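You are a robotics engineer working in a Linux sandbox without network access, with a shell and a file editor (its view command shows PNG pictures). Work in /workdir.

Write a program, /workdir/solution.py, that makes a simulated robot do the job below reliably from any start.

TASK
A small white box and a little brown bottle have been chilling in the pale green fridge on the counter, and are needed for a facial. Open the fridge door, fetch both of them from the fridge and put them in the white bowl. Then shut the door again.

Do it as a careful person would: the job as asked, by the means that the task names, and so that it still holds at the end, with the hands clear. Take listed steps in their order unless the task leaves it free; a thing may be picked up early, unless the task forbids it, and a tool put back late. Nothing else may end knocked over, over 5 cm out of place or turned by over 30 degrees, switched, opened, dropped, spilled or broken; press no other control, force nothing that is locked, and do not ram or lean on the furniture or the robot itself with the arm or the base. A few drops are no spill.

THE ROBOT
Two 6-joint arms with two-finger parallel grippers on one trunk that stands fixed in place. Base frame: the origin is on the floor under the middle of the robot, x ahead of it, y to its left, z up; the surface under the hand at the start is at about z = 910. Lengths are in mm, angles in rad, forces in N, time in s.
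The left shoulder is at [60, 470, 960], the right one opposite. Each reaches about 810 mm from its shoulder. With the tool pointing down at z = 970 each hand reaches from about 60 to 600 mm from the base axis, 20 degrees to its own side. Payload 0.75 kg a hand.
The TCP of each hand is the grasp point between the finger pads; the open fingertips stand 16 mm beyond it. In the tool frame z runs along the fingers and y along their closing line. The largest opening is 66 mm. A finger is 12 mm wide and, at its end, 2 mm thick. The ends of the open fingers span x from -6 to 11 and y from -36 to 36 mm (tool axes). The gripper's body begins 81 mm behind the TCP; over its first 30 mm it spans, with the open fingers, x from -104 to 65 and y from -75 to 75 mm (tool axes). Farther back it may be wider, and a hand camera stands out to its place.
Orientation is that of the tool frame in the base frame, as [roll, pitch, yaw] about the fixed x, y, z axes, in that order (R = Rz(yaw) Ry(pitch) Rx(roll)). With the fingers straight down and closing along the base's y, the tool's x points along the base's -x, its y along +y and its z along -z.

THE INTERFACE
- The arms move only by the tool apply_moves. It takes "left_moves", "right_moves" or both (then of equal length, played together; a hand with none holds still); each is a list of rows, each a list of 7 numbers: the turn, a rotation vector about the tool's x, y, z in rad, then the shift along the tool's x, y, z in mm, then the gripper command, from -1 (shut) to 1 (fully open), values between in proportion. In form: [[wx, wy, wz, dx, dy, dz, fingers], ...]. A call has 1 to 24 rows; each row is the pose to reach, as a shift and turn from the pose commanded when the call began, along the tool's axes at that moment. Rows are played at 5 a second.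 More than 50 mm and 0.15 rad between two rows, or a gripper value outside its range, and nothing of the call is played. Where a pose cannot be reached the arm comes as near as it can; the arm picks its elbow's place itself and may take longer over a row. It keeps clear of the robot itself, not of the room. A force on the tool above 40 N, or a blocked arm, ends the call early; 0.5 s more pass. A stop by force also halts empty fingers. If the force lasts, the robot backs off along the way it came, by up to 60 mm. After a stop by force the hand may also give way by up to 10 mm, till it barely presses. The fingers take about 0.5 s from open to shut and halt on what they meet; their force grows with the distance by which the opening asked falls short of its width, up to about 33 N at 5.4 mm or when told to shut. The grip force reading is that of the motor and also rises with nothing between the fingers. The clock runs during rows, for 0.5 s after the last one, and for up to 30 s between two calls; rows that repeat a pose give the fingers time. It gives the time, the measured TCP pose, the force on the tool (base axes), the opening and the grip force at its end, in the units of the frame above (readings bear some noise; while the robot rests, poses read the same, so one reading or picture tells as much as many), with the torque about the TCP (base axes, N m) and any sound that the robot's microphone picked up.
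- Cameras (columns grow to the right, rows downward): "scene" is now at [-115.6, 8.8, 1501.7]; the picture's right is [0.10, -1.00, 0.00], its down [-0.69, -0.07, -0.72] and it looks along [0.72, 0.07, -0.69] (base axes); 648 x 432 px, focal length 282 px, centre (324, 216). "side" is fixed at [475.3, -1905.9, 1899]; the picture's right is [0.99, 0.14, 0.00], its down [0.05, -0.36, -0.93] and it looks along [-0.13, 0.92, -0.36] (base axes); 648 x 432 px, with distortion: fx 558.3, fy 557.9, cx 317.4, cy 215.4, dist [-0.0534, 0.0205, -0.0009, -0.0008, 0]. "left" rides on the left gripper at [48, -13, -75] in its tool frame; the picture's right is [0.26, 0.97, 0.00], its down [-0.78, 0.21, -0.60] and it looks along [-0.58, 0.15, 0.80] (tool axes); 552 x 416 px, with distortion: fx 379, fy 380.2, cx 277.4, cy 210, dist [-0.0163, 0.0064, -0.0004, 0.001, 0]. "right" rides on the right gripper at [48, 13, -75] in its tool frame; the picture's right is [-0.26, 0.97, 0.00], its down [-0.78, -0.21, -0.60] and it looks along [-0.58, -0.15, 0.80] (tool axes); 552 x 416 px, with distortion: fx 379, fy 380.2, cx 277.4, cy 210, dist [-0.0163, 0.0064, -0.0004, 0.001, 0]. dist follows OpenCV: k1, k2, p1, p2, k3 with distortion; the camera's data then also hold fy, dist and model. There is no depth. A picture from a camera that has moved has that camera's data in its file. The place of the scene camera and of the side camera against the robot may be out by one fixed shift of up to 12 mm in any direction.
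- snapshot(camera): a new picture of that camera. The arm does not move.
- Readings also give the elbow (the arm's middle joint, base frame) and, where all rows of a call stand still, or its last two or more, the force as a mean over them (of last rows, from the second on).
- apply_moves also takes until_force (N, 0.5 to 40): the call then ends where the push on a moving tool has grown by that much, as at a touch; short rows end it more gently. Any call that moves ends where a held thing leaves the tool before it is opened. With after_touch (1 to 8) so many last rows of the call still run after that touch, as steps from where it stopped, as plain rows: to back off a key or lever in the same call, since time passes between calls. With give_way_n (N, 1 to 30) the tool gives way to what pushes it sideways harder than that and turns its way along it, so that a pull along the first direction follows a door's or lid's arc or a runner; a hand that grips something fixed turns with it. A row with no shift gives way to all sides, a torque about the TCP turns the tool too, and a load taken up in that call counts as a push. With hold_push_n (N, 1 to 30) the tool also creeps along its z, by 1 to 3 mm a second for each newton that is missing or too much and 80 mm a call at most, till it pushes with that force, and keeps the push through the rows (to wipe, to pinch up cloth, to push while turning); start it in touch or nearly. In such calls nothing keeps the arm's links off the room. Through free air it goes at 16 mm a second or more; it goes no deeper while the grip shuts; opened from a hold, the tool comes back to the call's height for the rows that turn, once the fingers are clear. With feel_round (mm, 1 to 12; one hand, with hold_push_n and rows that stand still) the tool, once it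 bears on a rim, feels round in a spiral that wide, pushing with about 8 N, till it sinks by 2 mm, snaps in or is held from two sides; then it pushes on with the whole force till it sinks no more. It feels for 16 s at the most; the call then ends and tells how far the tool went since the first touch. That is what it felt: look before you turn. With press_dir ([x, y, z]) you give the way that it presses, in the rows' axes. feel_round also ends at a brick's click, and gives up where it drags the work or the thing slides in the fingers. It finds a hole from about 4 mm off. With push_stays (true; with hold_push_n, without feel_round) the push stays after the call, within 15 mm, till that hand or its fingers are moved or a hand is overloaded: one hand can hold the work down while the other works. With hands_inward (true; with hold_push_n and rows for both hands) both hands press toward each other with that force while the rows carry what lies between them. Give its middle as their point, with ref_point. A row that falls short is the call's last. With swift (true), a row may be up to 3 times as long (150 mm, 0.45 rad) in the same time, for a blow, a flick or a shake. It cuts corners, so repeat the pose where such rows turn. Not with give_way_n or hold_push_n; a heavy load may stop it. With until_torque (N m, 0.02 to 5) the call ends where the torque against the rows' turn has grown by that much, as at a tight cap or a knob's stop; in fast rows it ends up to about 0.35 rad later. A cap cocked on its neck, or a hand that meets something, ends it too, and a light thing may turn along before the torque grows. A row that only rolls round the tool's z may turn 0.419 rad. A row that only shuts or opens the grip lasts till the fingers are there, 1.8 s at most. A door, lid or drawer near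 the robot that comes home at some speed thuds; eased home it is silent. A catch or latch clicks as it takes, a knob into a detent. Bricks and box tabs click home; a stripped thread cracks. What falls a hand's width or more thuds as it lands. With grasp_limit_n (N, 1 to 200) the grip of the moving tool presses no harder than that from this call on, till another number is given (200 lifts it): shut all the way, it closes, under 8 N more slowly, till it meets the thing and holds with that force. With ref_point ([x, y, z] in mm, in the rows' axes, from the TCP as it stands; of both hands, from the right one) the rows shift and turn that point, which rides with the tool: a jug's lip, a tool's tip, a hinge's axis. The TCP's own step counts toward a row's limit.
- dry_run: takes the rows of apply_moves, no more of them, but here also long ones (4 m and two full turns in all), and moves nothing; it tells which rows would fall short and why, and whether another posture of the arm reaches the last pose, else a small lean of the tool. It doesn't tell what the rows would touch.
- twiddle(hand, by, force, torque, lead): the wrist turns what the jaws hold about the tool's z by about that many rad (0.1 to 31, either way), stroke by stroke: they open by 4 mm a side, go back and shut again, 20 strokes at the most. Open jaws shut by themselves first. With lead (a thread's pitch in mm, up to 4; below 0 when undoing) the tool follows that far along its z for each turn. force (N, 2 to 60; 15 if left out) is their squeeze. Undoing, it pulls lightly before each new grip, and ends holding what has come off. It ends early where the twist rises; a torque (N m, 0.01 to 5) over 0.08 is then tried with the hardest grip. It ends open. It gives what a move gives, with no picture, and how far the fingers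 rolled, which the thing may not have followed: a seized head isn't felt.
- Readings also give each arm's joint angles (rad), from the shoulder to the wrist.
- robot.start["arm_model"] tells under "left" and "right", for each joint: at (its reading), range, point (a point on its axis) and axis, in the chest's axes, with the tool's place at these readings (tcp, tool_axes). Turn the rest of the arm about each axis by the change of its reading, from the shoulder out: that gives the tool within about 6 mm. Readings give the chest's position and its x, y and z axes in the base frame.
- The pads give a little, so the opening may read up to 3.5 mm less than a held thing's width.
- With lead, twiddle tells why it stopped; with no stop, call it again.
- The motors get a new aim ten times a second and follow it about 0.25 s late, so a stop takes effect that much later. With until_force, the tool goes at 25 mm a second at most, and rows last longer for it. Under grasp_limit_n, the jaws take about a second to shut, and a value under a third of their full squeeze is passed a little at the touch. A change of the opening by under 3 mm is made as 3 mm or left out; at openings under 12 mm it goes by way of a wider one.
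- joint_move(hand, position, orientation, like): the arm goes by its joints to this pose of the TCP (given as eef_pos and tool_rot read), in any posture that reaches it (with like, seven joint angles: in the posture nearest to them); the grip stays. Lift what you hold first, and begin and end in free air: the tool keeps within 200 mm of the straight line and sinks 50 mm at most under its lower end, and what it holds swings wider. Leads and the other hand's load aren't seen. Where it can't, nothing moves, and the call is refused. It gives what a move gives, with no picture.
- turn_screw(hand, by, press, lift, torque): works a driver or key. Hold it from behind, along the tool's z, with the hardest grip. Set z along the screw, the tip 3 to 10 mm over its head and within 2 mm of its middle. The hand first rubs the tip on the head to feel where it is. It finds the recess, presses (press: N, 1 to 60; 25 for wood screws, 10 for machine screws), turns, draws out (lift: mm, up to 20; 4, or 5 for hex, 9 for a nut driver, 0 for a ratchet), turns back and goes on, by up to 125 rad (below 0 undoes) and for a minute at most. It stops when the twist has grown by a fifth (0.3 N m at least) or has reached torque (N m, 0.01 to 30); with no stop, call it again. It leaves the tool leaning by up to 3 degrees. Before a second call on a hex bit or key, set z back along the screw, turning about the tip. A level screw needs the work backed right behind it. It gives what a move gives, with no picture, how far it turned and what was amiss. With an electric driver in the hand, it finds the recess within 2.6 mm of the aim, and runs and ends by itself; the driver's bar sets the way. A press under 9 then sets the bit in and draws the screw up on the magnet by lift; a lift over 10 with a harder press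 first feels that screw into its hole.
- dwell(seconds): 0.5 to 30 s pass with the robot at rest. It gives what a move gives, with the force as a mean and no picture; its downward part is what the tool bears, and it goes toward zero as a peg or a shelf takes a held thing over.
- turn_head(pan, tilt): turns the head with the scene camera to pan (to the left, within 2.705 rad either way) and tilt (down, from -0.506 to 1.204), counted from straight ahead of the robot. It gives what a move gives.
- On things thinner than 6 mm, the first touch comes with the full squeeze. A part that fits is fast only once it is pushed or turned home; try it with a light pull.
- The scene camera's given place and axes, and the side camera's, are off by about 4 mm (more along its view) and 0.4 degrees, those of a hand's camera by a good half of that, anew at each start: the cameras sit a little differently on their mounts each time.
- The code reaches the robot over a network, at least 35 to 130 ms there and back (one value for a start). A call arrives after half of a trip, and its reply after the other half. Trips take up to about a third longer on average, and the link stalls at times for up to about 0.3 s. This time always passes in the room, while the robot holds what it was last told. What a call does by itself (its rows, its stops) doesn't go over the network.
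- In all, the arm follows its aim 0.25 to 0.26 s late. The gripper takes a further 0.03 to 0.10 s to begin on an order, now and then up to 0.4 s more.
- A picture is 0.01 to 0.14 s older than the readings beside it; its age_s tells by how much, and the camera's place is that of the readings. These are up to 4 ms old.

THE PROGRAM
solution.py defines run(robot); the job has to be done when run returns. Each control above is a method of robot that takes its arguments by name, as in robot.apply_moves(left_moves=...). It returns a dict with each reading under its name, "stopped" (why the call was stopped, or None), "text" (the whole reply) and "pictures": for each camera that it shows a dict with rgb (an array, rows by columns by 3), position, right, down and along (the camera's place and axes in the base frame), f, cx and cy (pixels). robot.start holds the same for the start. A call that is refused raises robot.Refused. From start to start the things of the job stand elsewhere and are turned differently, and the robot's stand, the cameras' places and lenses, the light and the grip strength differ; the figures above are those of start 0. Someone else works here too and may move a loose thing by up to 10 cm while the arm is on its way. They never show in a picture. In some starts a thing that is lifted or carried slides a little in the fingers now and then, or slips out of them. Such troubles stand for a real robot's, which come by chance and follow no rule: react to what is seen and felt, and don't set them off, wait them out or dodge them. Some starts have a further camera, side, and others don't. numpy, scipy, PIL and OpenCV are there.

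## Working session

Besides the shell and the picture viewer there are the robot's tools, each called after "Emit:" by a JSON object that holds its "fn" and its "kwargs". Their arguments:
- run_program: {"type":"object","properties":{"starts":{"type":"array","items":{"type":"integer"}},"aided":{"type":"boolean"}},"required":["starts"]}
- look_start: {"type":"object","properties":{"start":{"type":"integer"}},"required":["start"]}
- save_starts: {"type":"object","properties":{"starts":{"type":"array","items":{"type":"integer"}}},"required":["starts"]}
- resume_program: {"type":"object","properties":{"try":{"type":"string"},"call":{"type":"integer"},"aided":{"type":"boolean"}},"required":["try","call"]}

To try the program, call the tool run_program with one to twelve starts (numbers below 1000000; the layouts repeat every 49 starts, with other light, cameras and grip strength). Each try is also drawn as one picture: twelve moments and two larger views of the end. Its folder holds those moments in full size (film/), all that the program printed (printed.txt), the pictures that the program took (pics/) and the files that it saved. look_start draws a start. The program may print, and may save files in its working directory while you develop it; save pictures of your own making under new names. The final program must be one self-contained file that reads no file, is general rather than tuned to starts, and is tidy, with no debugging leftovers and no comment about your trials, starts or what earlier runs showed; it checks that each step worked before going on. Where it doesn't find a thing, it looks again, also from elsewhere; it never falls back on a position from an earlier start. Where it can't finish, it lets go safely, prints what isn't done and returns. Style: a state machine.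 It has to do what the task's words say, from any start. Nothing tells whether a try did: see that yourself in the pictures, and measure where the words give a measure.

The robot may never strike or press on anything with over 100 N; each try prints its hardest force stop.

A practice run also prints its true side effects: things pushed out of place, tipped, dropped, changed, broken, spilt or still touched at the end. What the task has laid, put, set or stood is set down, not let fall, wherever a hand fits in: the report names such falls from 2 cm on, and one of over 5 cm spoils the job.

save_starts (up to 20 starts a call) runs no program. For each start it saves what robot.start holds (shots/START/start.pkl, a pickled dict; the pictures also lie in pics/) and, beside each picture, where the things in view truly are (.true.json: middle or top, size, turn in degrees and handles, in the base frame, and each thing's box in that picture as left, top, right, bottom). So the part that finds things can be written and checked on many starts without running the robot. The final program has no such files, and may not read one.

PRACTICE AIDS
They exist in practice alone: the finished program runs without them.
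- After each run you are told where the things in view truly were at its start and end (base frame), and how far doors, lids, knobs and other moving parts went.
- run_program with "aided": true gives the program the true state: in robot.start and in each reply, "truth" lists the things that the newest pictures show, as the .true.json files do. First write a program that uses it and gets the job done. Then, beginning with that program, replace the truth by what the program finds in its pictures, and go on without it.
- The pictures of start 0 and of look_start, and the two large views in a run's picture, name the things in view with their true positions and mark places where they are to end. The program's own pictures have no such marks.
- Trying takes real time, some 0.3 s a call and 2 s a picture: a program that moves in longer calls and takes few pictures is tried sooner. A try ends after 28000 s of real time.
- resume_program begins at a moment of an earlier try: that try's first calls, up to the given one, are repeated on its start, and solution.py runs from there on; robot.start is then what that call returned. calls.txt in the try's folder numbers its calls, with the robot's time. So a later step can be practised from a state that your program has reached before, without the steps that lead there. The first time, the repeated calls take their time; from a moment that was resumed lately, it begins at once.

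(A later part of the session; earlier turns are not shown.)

Emit:
{"fn": "run_program", "kwargs": {"starts": [9,13,14,25,29,36,12,15,23,45], "aided": true}}

```text
start 9: the program ran to its end; ended at 243 s after 200 calls; force stops 0; side effects: none; picture: runs/035_start9/film.png
truly, at the start (base frame, mm): skincare fridge door middle [513.0, 1.0, 1070.0], turned to 0.0 degrees (shut 0.0, open 115.0); manicure soak bowl middle [367.0, 246.0, 938.0], turned 69.0 degrees; cooling globe middle [450.0, 460.0, 972.0], turned 90.0 degrees; jade roller middle [600.0, 283.0, 918.0], turned 180.0 degrees; jade roller stone middle [600.0, 345.0, 921.0], turned to 1.6 degrees (shut 0.0, open 360.0); skincare fridge middle [670.0, 0.0, 1065.0], turned -90.0 degrees; cooling globe middle [570.0, 460.0, 972.0], turned 90.0 degrees
truly, at the end (base frame, mm): skincare fridge door middle [513.0, 1.0, 1070.0], turned to 0.0 degrees (shut 0.0, open 115.0); lavender oil bottle middle [388.0, 243.0, 960.0], turned 103.0 degrees; manicure soak bowl middle [367.0, 246.0, 938.0], turned 69.0 degrees; eye gel box middle [358.0, 253.0, 966.0], turned -103.0 degrees; cooling globe middle [450.0, 460.0, 972.0], turned 90.0 degrees; coconut oil bottle middle [480.0, 560.0, 979.0], turned -90.0 degrees; almond oil bottle middle [480.0, 660.0, 979.0], turned -90.0 degrees; cooling globe middle [570.0, 460.0, 972.0], turned 90.0 degrees; jade roller stone middle [600.0, 345.0, 921.0], turned to 1.6 degrees (shut 0.0, open 360.0)
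truly, parts that move: skincare fridge door turns from 0 (shut) to 115 (open) degrees: 0 at the start, 0 to 97.1 on the way, 0 at the end; jade roller stone turns from 0 (shut) to 360 (open) degrees: 1.6 at the start, 1.6 to 1.6 on the way, 1.6 at the end
place: the box slipped out of the fingers
Both are in the bowl and the door is shut.

start 13: the program ran to its end; ended at 228 s after 188 calls; force stops 0; side effects: none; picture: runs/035_start13/film.png
truly, at the start (base frame, mm): skincare fridge door middle [463.0, -49.0, 1070.0], turned to 0.0 degrees (shut 0.0, open 115.0); manicure soak bowl middle [349.0, 223.0, 938.0], turned 117.0 degrees; skincare fridge middle [620.0, -50.0, 1065.0], turned -90.0 degrees; cooling globe middle [400.0, 410.0, 972.0], turned 90.0 degrees; jade roller middle [550.0, 233.0, 918.0], turned 180.0 degrees; jade roller stone middle [550.0, 295.0, 921.0], turned to 1.6 degrees (shut 0.0, open 360.0)
truly, at the end (base frame, mm): skincare fridge door middle [461.0, -45.0, 1070.0], turned to 0.0 degrees (shut 0.0, open 115.0); lavender oil bottle middle [363.0, 216.0, 960.0], turned 102.0 degrees; manicure soak bowl middle [349.0, 223.0, 938.0], turned 117.0 degrees; eye gel box middle [334.0, 233.0, 966.0], turned -29.0 degrees; coconut oil bottle middle [430.0, 510.0, 979.0], turned -90.0 degrees; cooling globe middle [400.0, 410.0, 972.0], turned 90.0 degrees; almond oil bottle middle [430.0, 610.0, 979.0], turned -90.0 degrees; cooling globe middle [520.0, 410.0, 972.0], turned 90.0 degrees; teal wax pot middle [400.0, 730.0, 954.0], turned 90.0 degrees; jade roller stone middle [550.0, 295.0, 921.0], turned to 1.6 degrees (shut 0.0, open 360.0)
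truly, parts that move: skincare fridge door turns from 0 (shut) to 115 (open) degrees: 0 at the start, 0 to 95 on the way, 0 at the end; jade roller stone turns from 0 (shut) to 360 (open) degrees: 1.6 at the start, 1.6 to 1.6 on the way, 1.6 at the end; skincare fridge power switch turns from -10 (shut) to 10 (open) degrees: -10 at the start, -10 to -10 on the way, -10 at the end
lift: the box slipped out of the fingers
Both are in the bowl and the door is shut.

start 14: the program ran to its end; ended at 230 s after 190 calls; force stops 0; side effects: none; picture: runs/035_start14/film.png
truly, at the start (base frame, mm): skincare fridge door middle [513.0, -49.0, 1070.0], turned to 0.0 degrees (shut 0.0, open 115.0); manicure soak bowl middle [420.0, 167.0, 938.0], turned -175.0 degrees; cooling globe middle [450.0, 410.0, 972.0], turned 90.0 degrees; jade roller middle [600.0, 233.0, 918.0], turned 180.0 degrees; skincare fridge middle [670.0, -50.0, 1065.0], turned -90.0 degrees
truly, at the end (base frame, mm): skincare fridge door middle [510.0, -48.0, 1070.0], turned to 0.0 degrees (shut 0.0, open 115.0); lavender oil bottle middle [439.0, 155.0, 960.0], turned 104.0 degrees; manicure soak bowl middle [420.0, 167.0, 938.0], turned -175.0 degrees; eye gel box middle [408.0, 162.0, 966.0], turned -100.0 degrees; cooling globe middle [450.0, 410.0, 972.0], turned 90.0 degrees; coconut oil bottle middle [480.0, 510.0, 979.0], turned -90.0 degrees; almond oil bottle middle [480.0, 610.0, 979.0], turned -90.0 degrees; cooling globe middle [570.0, 410.0, 972.0], turned 90.0 degrees; teal wax pot middle [450.0, 730.0, 954.0], turned 90.0 degrees
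truly, parts that move: skincare fridge door turns from 0 (shut) to 115 (open) degrees: 0 at the start, 0 to 98.4 on the way, 0 at the end; jade roller stone turns from 0 (shut) to 360 (open) degrees: 1.6 at the start, 1.6 to 1.6 on the way, 1.6 at the end; skincare fridge power switch turns from -10 (shut) to 10 (open) degrees: -10 at the start, -10 to -10 on the way, -10 at the end; right warming counter cupboard door turns from 0 (shut) to 94 (open) degrees: 0 at the start, 0 to 0 on the way, 0 at the end
lift: the box slipped out of the fingers
Both are in the bowl and the door is shut.

start 25: the program ran to its end; ended at 268 s after 215 calls; force stops 0; side effects: none; picture: runs/035_start25/film.png
truly, at the start (base frame, mm): skincare fridge door middle [513.0, 1.0, 1070.0], turned to 0.0 degrees (shut 0.0, open 115.0); manicure soak bowl middle [438.0, 317.0, 938.0], turned -150.0 degrees; jade roller middle [600.0, 283.0, 918.0], turned 180.0 degrees
truly, at the end (base frame, mm): skincare fridge door middle [512.0, 1.0, 1070.0], turned to 0.0 degrees (shut 0.0, open 115.0); lavender oil bottle middle [459.0, 318.0, 960.0], turned 109.0 degrees; manicure soak bowl middle [438.0, 317.0, 938.0], turned -150.0 degrees; eye gel box middle [424.0, 316.0, 966.0], turned 19.0 degrees; cooling globe middle [450.0, 460.0, 972.0], turned 90.0 degrees; coconut oil bottle middle [480.0, 560.0, 979.0], turned -90.0 degrees; almond oil bottle middle [480.0, 660.0, 979.0], turned -90.0 degrees; cooling globe middle [570.0, 460.0, 972.0], turned 90.0 degrees; jade roller stone middle [600.0, 345.0, 921.0], turned to 1.6 degrees (shut 0.0, open 360.0)
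truly, parts that move: skincare fridge door turns from 0 (shut) to 115 (open) degrees: 0 at the start, 0 to 96.1 on the way, 0 at the end; jade roller stone turns from 0 (shut) to 360 (open) degrees: 1.6 at the start, 1.6 to 1.6 on the way, 1.6 at the end; massage oil warmer power switch turns from -10 (shut) to 10 (open) degrees: -10 at the start, -10 to -10 on the way, -10 at the end; skincare fridge power switch turns from -10 (shut) to 10 (open) degrees: -10 at the start, -10 to -10 on the way, -10 at the end
place: the box slipped out of the fingers
Both are in the bowl and the door is shut.

start 29: the program ran to its end; ended at 211 s after 179 calls; force stops 0; side effects: none; picture: runs/035_start29/film.png
truly, at the start (base frame, mm): skincare fridge door middle [513.0, -99.0, 1070.0], turned to 0.0 degrees (shut 0.0, open 115.0); manicure soak bowl middle [405.0, 193.0, 938.0], turned -114.0 degrees; coconut oil bottle middle [480.0, 460.0, 979.0], turned -90.0 degrees; almond oil bottle middle [480.0, 560.0, 979.0], turned -90.0 degrees; cooling globe middle [450.0, 360.0, 972.0], turned 90.0 degrees; teal wax pot middle [450.0, 680.0, 954.0], turned 90.0 degrees; cooling globe middle [570.0, 360.0, 972.0], turned 90.0 degrees; skincare fridge middle [670.0, -100.0, 1065.0], turned -90.0 degrees; massage oil warmer power switch middle [676.0, 505.0, 945.0], turned to -10.0 degrees (shut -10.0, open 10.0); jade roller stone middle [600.0, 245.0, 921.0], turned to 1.6 degrees (shut 0.0, open 360.0)
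truly, at the end (base frame, mm): skincare fridge door middle [507.0, -89.0, 1070.0], turned to 0.0 degrees (shut 0.0, open 115.0); lavender oil bottle middle [426.0, 187.0, 961.0], turned 92.0 degrees; manicure soak bowl middle [405.0, 193.0, 938.0], turned -114.0 degrees; eye gel box middle [384.0, 198.0, 966.0], turned -108.0 degrees; coconut oil bottle middle [480.0, 460.0, 979.0], turned -90.0 degrees; cooling globe middle [450.0, 360.0, 972.0], turned 90.0 degrees; almond oil bottle middle [480.0, 560.0, 979.0], turned -90.0 degrees; teal wax pot middle [450.0, 680.0, 954.0], turned 90.0 degrees; cooling globe middle [570.0, 360.0, 972.0], turned 90.0 degrees
truly, parts that move: skincare fridge door turns from 0 (shut) to 115 (open) degrees: 0 at the start, 0 to 96.8 on the way, 0 at the end; massage oil warmer power switch turns from -10 (shut) to 10 (open) degrees: -10 at the start, -10 to -10 on the way, -10 at the end; jade roller stone turns from 0 (shut) to 360 (open) degrees: 1.6 at the start, 1.6 to 1.6 on the way, 1.6 at the end; skincare fridge power switch turns from -10 (shut) to 10 (open) degrees: -10 at the start, -10 to -10 on the way, -10 at the end
lift: the box slipped out of the fingers
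Both are in the bowl and the door is shut.

start 36: the program ran to its end; ended at 261 s after 211 calls; force stops 0; side effects: none; picture: runs/035_start36/film.png
truly, at the start (base frame, mm): skincare fridge door middle [563.0, 51.0, 1070.0], turned to 0.0 degrees (shut 0.0, open 115.0); manicure soak bowl middle [464.0, 318.0, 938.0], turned 69.0 degrees; cooling globe middle [500.0, 510.0, 972.0], turned 90.0 degrees
truly, at the end (base frame, mm): skincare fridge door middle [562.0, 51.0, 1070.0], turned to 0.0 degrees (shut 0.0, open 115.0); lavender oil bottle middle [491.0, 322.0, 959.0], turned 118.0 degrees; manicure soak bowl middle [445.0, 317.0, 938.0], turned 73.0 degrees; eye gel box middle [443.0, 317.0, 960.0], turned -88.0 degrees; cooling globe middle [500.0, 510.0, 972.0], turned 90.0 degrees; coconut oil bottle middle [530.0, 610.0, 979.0], turned -90.0 degrees; almond oil bottle middle [530.0, 710.0, 979.0], turned -90.0 degrees; cooling globe middle [620.0, 510.0, 972.0], turned 90.0 degrees
truly, parts that move: skincare fridge door turns from 0 (shut) to 115 (open) degrees: 0 at the start, 0 to 96 on the way, 0 at the end; jade roller stone turns from 0 (shut) to 360 (open) degrees: 1.6 at the start, 1.6 to 1.6 on the way, 1.6 at the end; massage oil warmer power switch turns from -10 (shut) to 10 (open) degrees: -10 at the start, -10 to -10 on the way, -10 at the end
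place: the box slipped out of the fingers
Both are in the bowl and the door is shut.

start 12: the program ran to its end; ended at 225 s after 182 calls; force stops 0; side effects: none; picture: runs/035_start12/film.png
truly, at the start (base frame, mm): skincare fridge door middle [463.0, -49.0, 1070.0], turned to 0.0 degrees (shut 0.0, open 115.0); manicure soak bowl middle [350.0, 212.0, 938.0], turned -34.0 degrees; skincare fridge middle [620.0, -50.0, 1065.0], turned -90.0 degrees; cooling globe middle [400.0, 410.0, 972.0], turned 90.0 degrees; jade roller middle [550.0, 233.0, 918.0], turned 180.0 degrees; jade roller stone middle [550.0, 295.0, 921.0], turned to 1.6 degrees (shut 0.0, open 360.0)
truly, at the end (base frame, mm): skincare fridge door middle [461.0, -48.0, 1070.0], turned to 0.0 degrees (shut 0.0, open 115.0); lavender oil bottle middle [370.0, 206.0, 960.0], turned 88.0 degrees; manicure soak bowl middle [350.0, 212.0, 938.0], turned -34.0 degrees; eye gel box middle [332.0, 216.0, 966.0], turned 85.0 degrees; coconut oil bottle middle [430.0, 510.0, 979.0], turned -90.0 degrees; cooling globe middle [400.0, 410.0, 972.0], turned 90.0 degrees; almond oil bottle middle [430.0, 610.0, 979.0], turned -90.0 degrees; cooling globe middle [520.0, 410.0, 972.0], turned 90.0 degrees; teal wax pot middle [400.0, 730.0, 954.0], turned 90.0 degrees; jade roller stone middle [550.0, 295.0, 921.0], turned to 1.6 degrees (shut 0.0, open 360.0); skincare fridge power switch middle [528.0, -189.0, 960.0], turned to -10.0 degrees (shut -10.0, open 10.0)
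truly, parts that move: skincare fridge door turns from 0 (shut) to 115 (open) degrees: 0 at the start, 0 to 96.2 on the way, 0 at the end; jade roller stone turns from 0 (shut) to 360 (open) degrees: 1.6 at the start, 1.6 to 1.6 on the way, 1.6 at the end; massage oil warmer power switch turns from -10 (shut) to 10 (open) degrees: -10 at the start, -10 to -10 on the way, -10 at the end; skincare fridge power switch turns from -10 (shut) to 10 (open) degrees: -10 at the start, -10 to -10 on the way, -10 at the end
lift: the bottle slipped out of the fingers
Both are in the bowl and the door is shut.

start 15: the program ran to its end; ended at 298 s after 264 calls; force stops 0; side effects: lavender oil was dropped, not set down; lavender oil bottle was let fall 14 cm into its place; picture: runs/035_start15/film.png
truly, at the start (base frame, mm): skincare fridge door middle [513.0, -49.0, 1070.0], turned to 0.0 degrees (shut 0.0, open 115.0); manicure soak bowl middle [378.0, 132.0, 938.0], turned 133.0 degrees; coconut oil bottle middle [480.0, 510.0, 979.0], turned -90.0 degrees; cooling globe middle [450.0, 410.0, 972.0], turned 90.0 degrees; almond oil bottle middle [480.0, 610.0, 979.0], turned -90.0 degrees; cooling globe middle [570.0, 410.0, 972.0], turned 90.0 degrees; teal wax pot middle [450.0, 730.0, 954.0], turned 90.0 degrees; skincare fridge power switch middle [580.0, -189.0, 960.0], turned to -10.0 degrees (shut -10.0, open 10.0); jade roller stone middle [600.0, 295.0, 921.0], turned to 1.6 degrees (shut 0.0, open 360.0); skincare fridge middle [670.0, -50.0, 1065.0], turned -90.0 degrees; massage oil warmer power switch middle [676.0, 555.0, 945.0], turned to -10.0 degrees (shut -10.0, open 10.0)
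truly, at the end (base frame, mm): skincare fridge door middle [362.0, -202.0, 1070.0], turned to 106.7 degrees (shut 0.0, open 115.0); lavender oil bottle middle [405.0, 42.0, 924.0], turned 90.0 degrees; manicure soak bowl middle [373.0, 137.0, 938.0], turned 130.0 degrees; eye gel box middle [383.0, 129.0, 966.0], turned -112.0 degrees; cooling globe middle [450.0, 410.0, 972.0], turned 90.0 degrees; coconut oil bottle middle [480.0, 510.0, 979.0], turned -90.0 degrees; almond oil bottle middle [480.0, 610.0, 979.0], turned -90.0 degrees; cooling globe middle [570.0, 410.0, 972.0], turned 90.0 degrees; teal wax pot middle [450.0, 730.0, 954.0], turned 90.0 degrees
truly, parts that move: skincare fridge door turns from 0 (shut) to 115 (open) degrees: 0 at the start, 0 to 106.7 on the way, 106.7 at the end; skincare fridge power switch turns from -10 (shut) to 10 (open) degrees: -10 at the start, -10 to -10 on the way, -10 at the end; jade roller stone turns from 0 (shut) to 360 (open) degrees: 1.6 at the start, 1.6 to 1.6 on the way, 1.6 at the end; massage oil warmer power switch turns from -10 (shut) to 10 (open) degrees: -10 at the start, -10 to -10 on the way, -10 at the end; right warming counter cupboard door turns from 0 (shut) to 94 (open) degrees: 0 at the start, 0 to 0 on the way, 0 at the end
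lift: the bottle slipped out of the fingers
pick: the hand has no room to take the bottle
search: I can't find the bottle
pick: the hand has no room to take the bottle
search: I can't find the bottle
pick: the hand has no room to take the bottle
search: I can't find the bottle
lift: the box slipped out of the fingers
Not done: the bottle is not in the bowl; the door may not be shut

start 23: the program ran to its end; ended at 252 s after 203 calls; force stops 0; side effects: none; picture: runs/035_start23/film.png
truly, at the start (base frame, mm): skincare fridge door middle [563.0, 1.0, 1070.0], turned to 0.0 degrees (shut 0.0, open 115.0); manicure soak bowl middle [403.0, 257.0, 938.0], turned -69.0 degrees; eye gel box middle [600.0, -20.0, 1010.0], turned 90.0 degrees
truly, at the end (base frame, mm): skincare fridge door middle [562.0, 1.0, 1070.0], turned to 0.0 degrees (shut 0.0, open 115.0); manicure soak bowl middle [403.0, 257.0, 938.0], turned -69.0 degrees; eye gel box middle [389.0, 255.0, 966.0], turned 85.0 degrees; cooling globe middle [500.0, 460.0, 972.0], turned 90.0 degrees; coconut oil bottle middle [530.0, 560.0, 979.0], turned -90.0 degrees; almond oil bottle middle [530.0, 660.0, 979.0], turned -90.0 degrees; cooling globe middle [620.0, 460.0, 972.0], turned 90.0 degrees
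truly, parts that move: skincare fridge door turns from 0 (shut) to 115 (open) degrees: 0 at the start, 0 to 95.5 on the way, 0 at the end; jade roller stone turns from 0 (shut) to 360 (open) degrees: 1.6 at the start, 1.6 to 1.6 on the way, 1.6 at the end; skincare fridge power switch turns from -10 (shut) to 10 (open) degrees: -10 at the start, -10 to -10 on the way, -10 at the end
lift: the bottle slipped out of the fingers
Both are in the bowl and the door is shut.

start 45: the program ran to its end; ended at 371 s after 275 calls; force stops 0; side effects: lavender oil was dropped, not set down; lavender oil bottle was let fall 9 cm into its place; picture: runs/035_start45/film.png
truly, at the start (base frame, mm): skincare fridge door middle [463.0, -49.0, 1070.0], turned to 0.0 degrees (shut 0.0, open 115.0); manicure soak bowl middle [336.0, 200.0, 938.0], turned -145.0 degrees; coconut oil bottle middle [430.0, 510.0, 979.0], turned -90.0 degrees; cooling globe middle [400.0, 410.0, 972.0], turned 90.0 degrees; almond oil bottle middle [430.0, 610.0, 979.0], turned -90.0 degrees; cooling globe middle [520.0, 410.0, 972.0], turned 90.0 degrees; skincare fridge power switch middle [530.0, -189.0, 960.0], turned to -10.0 degrees (shut -10.0, open 10.0); teal wax pot middle [400.0, 730.0, 954.0], turned 90.0 degrees; skincare fridge middle [620.0, -50.0, 1065.0], turned -90.0 degrees; jade roller stone middle [550.0, 295.0, 921.0], turned to 1.6 degrees (shut 0.0, open 360.0); massage oil warmer power switch middle [626.0, 555.0, 945.0], turned to -10.0 degrees (shut -10.0, open 10.0); jade roller middle [550.0, 233.0, 918.0], turned 180.0 degrees; massage oil warmer middle [680.0, 550.0, 965.0], turned -90.0 degrees
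truly, at the end (base frame, mm): skincare fridge door middle [316.0, -183.0, 1070.0], turned to 95.9 degrees (shut 0.0, open 115.0); lavender oil bottle middle [464.0, 89.0, 924.0], turned -37.0 degrees; manicure soak bowl middle [336.0, 200.0, 938.0], turned -145.0 degrees; eye gel box middle [351.0, 193.0, 966.0], turned 77.0 degrees; coconut oil bottle middle [430.0, 510.0, 979.0], turned -90.0 degrees; cooling globe middle [400.0, 410.0, 972.0], turned 90.0 degrees; almond oil bottle middle [430.0, 610.0, 979.0], turned -90.0 degrees; cooling globe middle [520.0, 410.0, 972.0], turned 90.0 degrees; teal wax pot middle [400.0, 730.0, 954.0], turned 90.0 degrees; jade roller stone middle [550.0, 295.0, 921.0], turned to 1.6 degrees (shut 0.0, open 360.0); skincare fridge power switch middle [529.0, -189.0, 960.0], turned to -10.0 degrees (shut -10.0, open 10.0)
truly, parts that move: skincare fridge door turns from 0 (shut) to 115 (open) degrees: 0 at the start, 0 to 95.9 on the way, 95.9 at the end; skincare fridge power switch turns from -10 (shut) to 10 (open) degrees: -10 at the start, -10 to -10 on the way, -10 at the end; jade roller stone turns from 0 (shut) to 360 (open) degrees: 1.6 at the start, 1.6 to 1.6 on the way, 1.6 at the end; massage oil warmer power switch turns from -10 (shut) to 10 (open) degrees: -10 at the start, -10 to -10 on the way, -10 at the end
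place: the bottle slipped out of the fingers
pick: the fingers missed the bottle
pick: the fingers missed the bottle
pick: the bottle isn't where it seemed to be
pick: the fingers missed the bottle
pick: the bottle isn't where it seemed to be
pick: the fingers missed the bottle
Not done: the bottle is not in the bowl; the door may not be shut
```

```bash
cd /workdir && sh mk.sh && wc -l src/* solution.py && cat mk.sh && cat src/a_head.py src/z_dev.py
```

```text
    79 src/a_head.py
   268 src/b_vision.py
   175 src/c_arm.py
   864 src/d_job.py
    44 src/z_dev.py
  1430 solution.py
  2860 total
cat src/a_head.py src/b_vision.py src/c_arm.py src/d_job.py src/z_dev.py > solution.py
"""Fetch the bottle and the box from the little fridge, stand them in the bowl, shut the door.

The head camera finds things roughly; each hand then finds them again with its own camera,
because a hand truly lies some way from where its motors say it is. Lengths are in mm and
angles in degrees.
"""
import copy
from collections import Counter

import cv2
import numpy as np
from scipy.ndimage import gaussian_filter1d
from scipy.spatial.transform import Rotation


# ---------------------------------------------------------------- geometry

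def vec(*values):
    return np.array(values, float)


def unit(v):
    return v / np.linalg.norm(v)


def flat(v):
    return vec(v[0], v[1], 0)


def turn(axis, degrees):
    return Rotation.from_rotvec(np.asarray(axis, float) * np.radians(degrees)).as_matrix()


def spin(degrees):
    return turn(UP, degrees)


def bearing(v):
    return np.degrees(np.arctan2(v[1], v[0]))


def tool(heading, pitch, roll=0):
    """Tool axes for fingers that point along a heading and down from level by pitch."""
    return spin(heading) @ turn((0, 1, 0), 90 + pitch) @ spin(roll)


def span(half, step):
    """Steps from -half to half, zero among them."""
    return step * np.arange(-(half // step), half // step + 1)


def grid(*axes):
    return np.stack(np.meshgrid(*axes, indexing='ij'), -1).reshape(-1, len(axes)).astype(float)


def cuboid(low, high):
    return grid(*zip(low, high))


def rounded(low, high, radius):
    ways = np.array([unit(w) for w in grid(*[(-1, 0, 1)] * 3) if w.any()])
    corners = cuboid(np.add(low, radius), np.subtract(high, radius))
    return (corners[:, None] + radius * ways).reshape(-1, 3)


def lathe(profile, sides=24):
    a = np.linspace(0, 2 * np.pi, sides, endpoint=False)
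    return np.concatenate([np.c_[r * np.cos(a), r * np.sin(a), np.full(sides, z)] for r, z in profile])


def tube(centres, radius):
    ball = lathe([(radius * np.cos(a), radius * np.sin(a)) for a in np.linspace(-np.pi / 2, np.pi / 2, 7)], 12)
    return (np.array(centres, float)[:, None] + ball).reshape(-1, 3)


UP = vec(0, 0, 1)
LEVEL = np.eye(3)
COUNTER = 910.0


# ---------------------------------------------------------------- DEV ONLY
import pickle, sys
np.set_printoptions(precision=1, suppress=True, linewidth=220)
TR = {}
NAMES = {'skincare fridge door': 'door', 'skincare fridge': 'fridge', 'eye gel box': 'box', 'lavender oil bottle': 'bottle', 'manicure soak bowl': 'bowl'}
def log(*a):
    with open('log.txt', 'a') as f: print(*a, file=f)
def caller():
    f = sys._getframe(2); out = []
    while f is not None and f.f_code.co_name not in ('run', '_run'):
        if f.f_code.co_name not in ('follow', 'try_follow', 'move', 'call', '<lambda>', '<listcomp>', '<genexpr>'): out.append(f.f_code.co_name)
        f = f.f_back
    return '.'.join(out[::-1][-3:])
class Spy:
    def __init__(s, robot):
        s.robot = robot; s.start = robot.start; s.Refused = robot.Refused; s.n = 0; s.last = robot.start; s.job = None
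    def __getattr__(s, name):
        def call(**k):
            r = getattr(s.robot, name)(**k); s.n += 1; tag = caller()
            for x in r.get('truth', []) or []:
                if x['name'] in NAMES: TR[NAMES[x['name']]] = x
            if name == 'snapshot':
                d = dict(r); d['arms'] = {h: (np.array(s.last[h + '_eef_pos']), Rotation.from_euler('xyz', s.last[h + '_tool_rot']).as_matrix(), s.last[h + '_grip_width'], s.last[h + '_joint angles']) for h in ('left', 'right')}
                d['TR'] = dict(TR); d['n'] = s.n
                with open('log.pkl', 'ab') as f: pickle.dump((tag, k['camera'], d), f)
                log(s.n, tag, 'SNAP', k['camera'], *['%s %s %s %s|' % (n, [int(c) for c in x['centre']], x.get('yaw', x.get('now')), x.get('tilt', '') or '') for n, x in TR.items()])
            else:
                s.last = r
                hs = [k['hand']] if 'hand' in k else [h for h in ('left', 'right') if h + '_moves' in k]
                extra = [l[:160] for l in r['text'].split('\n') if not l.startswith((*[h + k for h in ('left', 'right') for k in ('_eef', '_tool', '_contact', '_moment', '_grip', '_finger', '_joint', '_elbow', ' joints allow', '_mean')], 'chest', 'head', 'time_s', 'truth', 'stops so', 'stopped in'))]
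                for h in hs:
                    a = getattr(s.job, h); p = np.array(r[h + '_eef_pos'])
                    log(s.n, tag, h[0], 't%.0f' % r['time_s'], 'at', p, 'err', p - a.goal, 'lead', a.lead, 'F', np.array(r[h + '_contact_force']), 'w', r[h + '_grip_width'], 'gf', r[h + '_finger_force'], 'q', np.round(r[h + '_joint angles'], 2).tolist(), ('STOP ' + r['stopped'][:110]) if r['stopped'] else '', *extra)
            return r
        return call
_Job = Job
class Job(_Job):
    def __init__(s, robot):
        robot.job = s
        _Job.__init__(s, robot)
_run = run
def run(robot):
    _run(Spy(robot))
```

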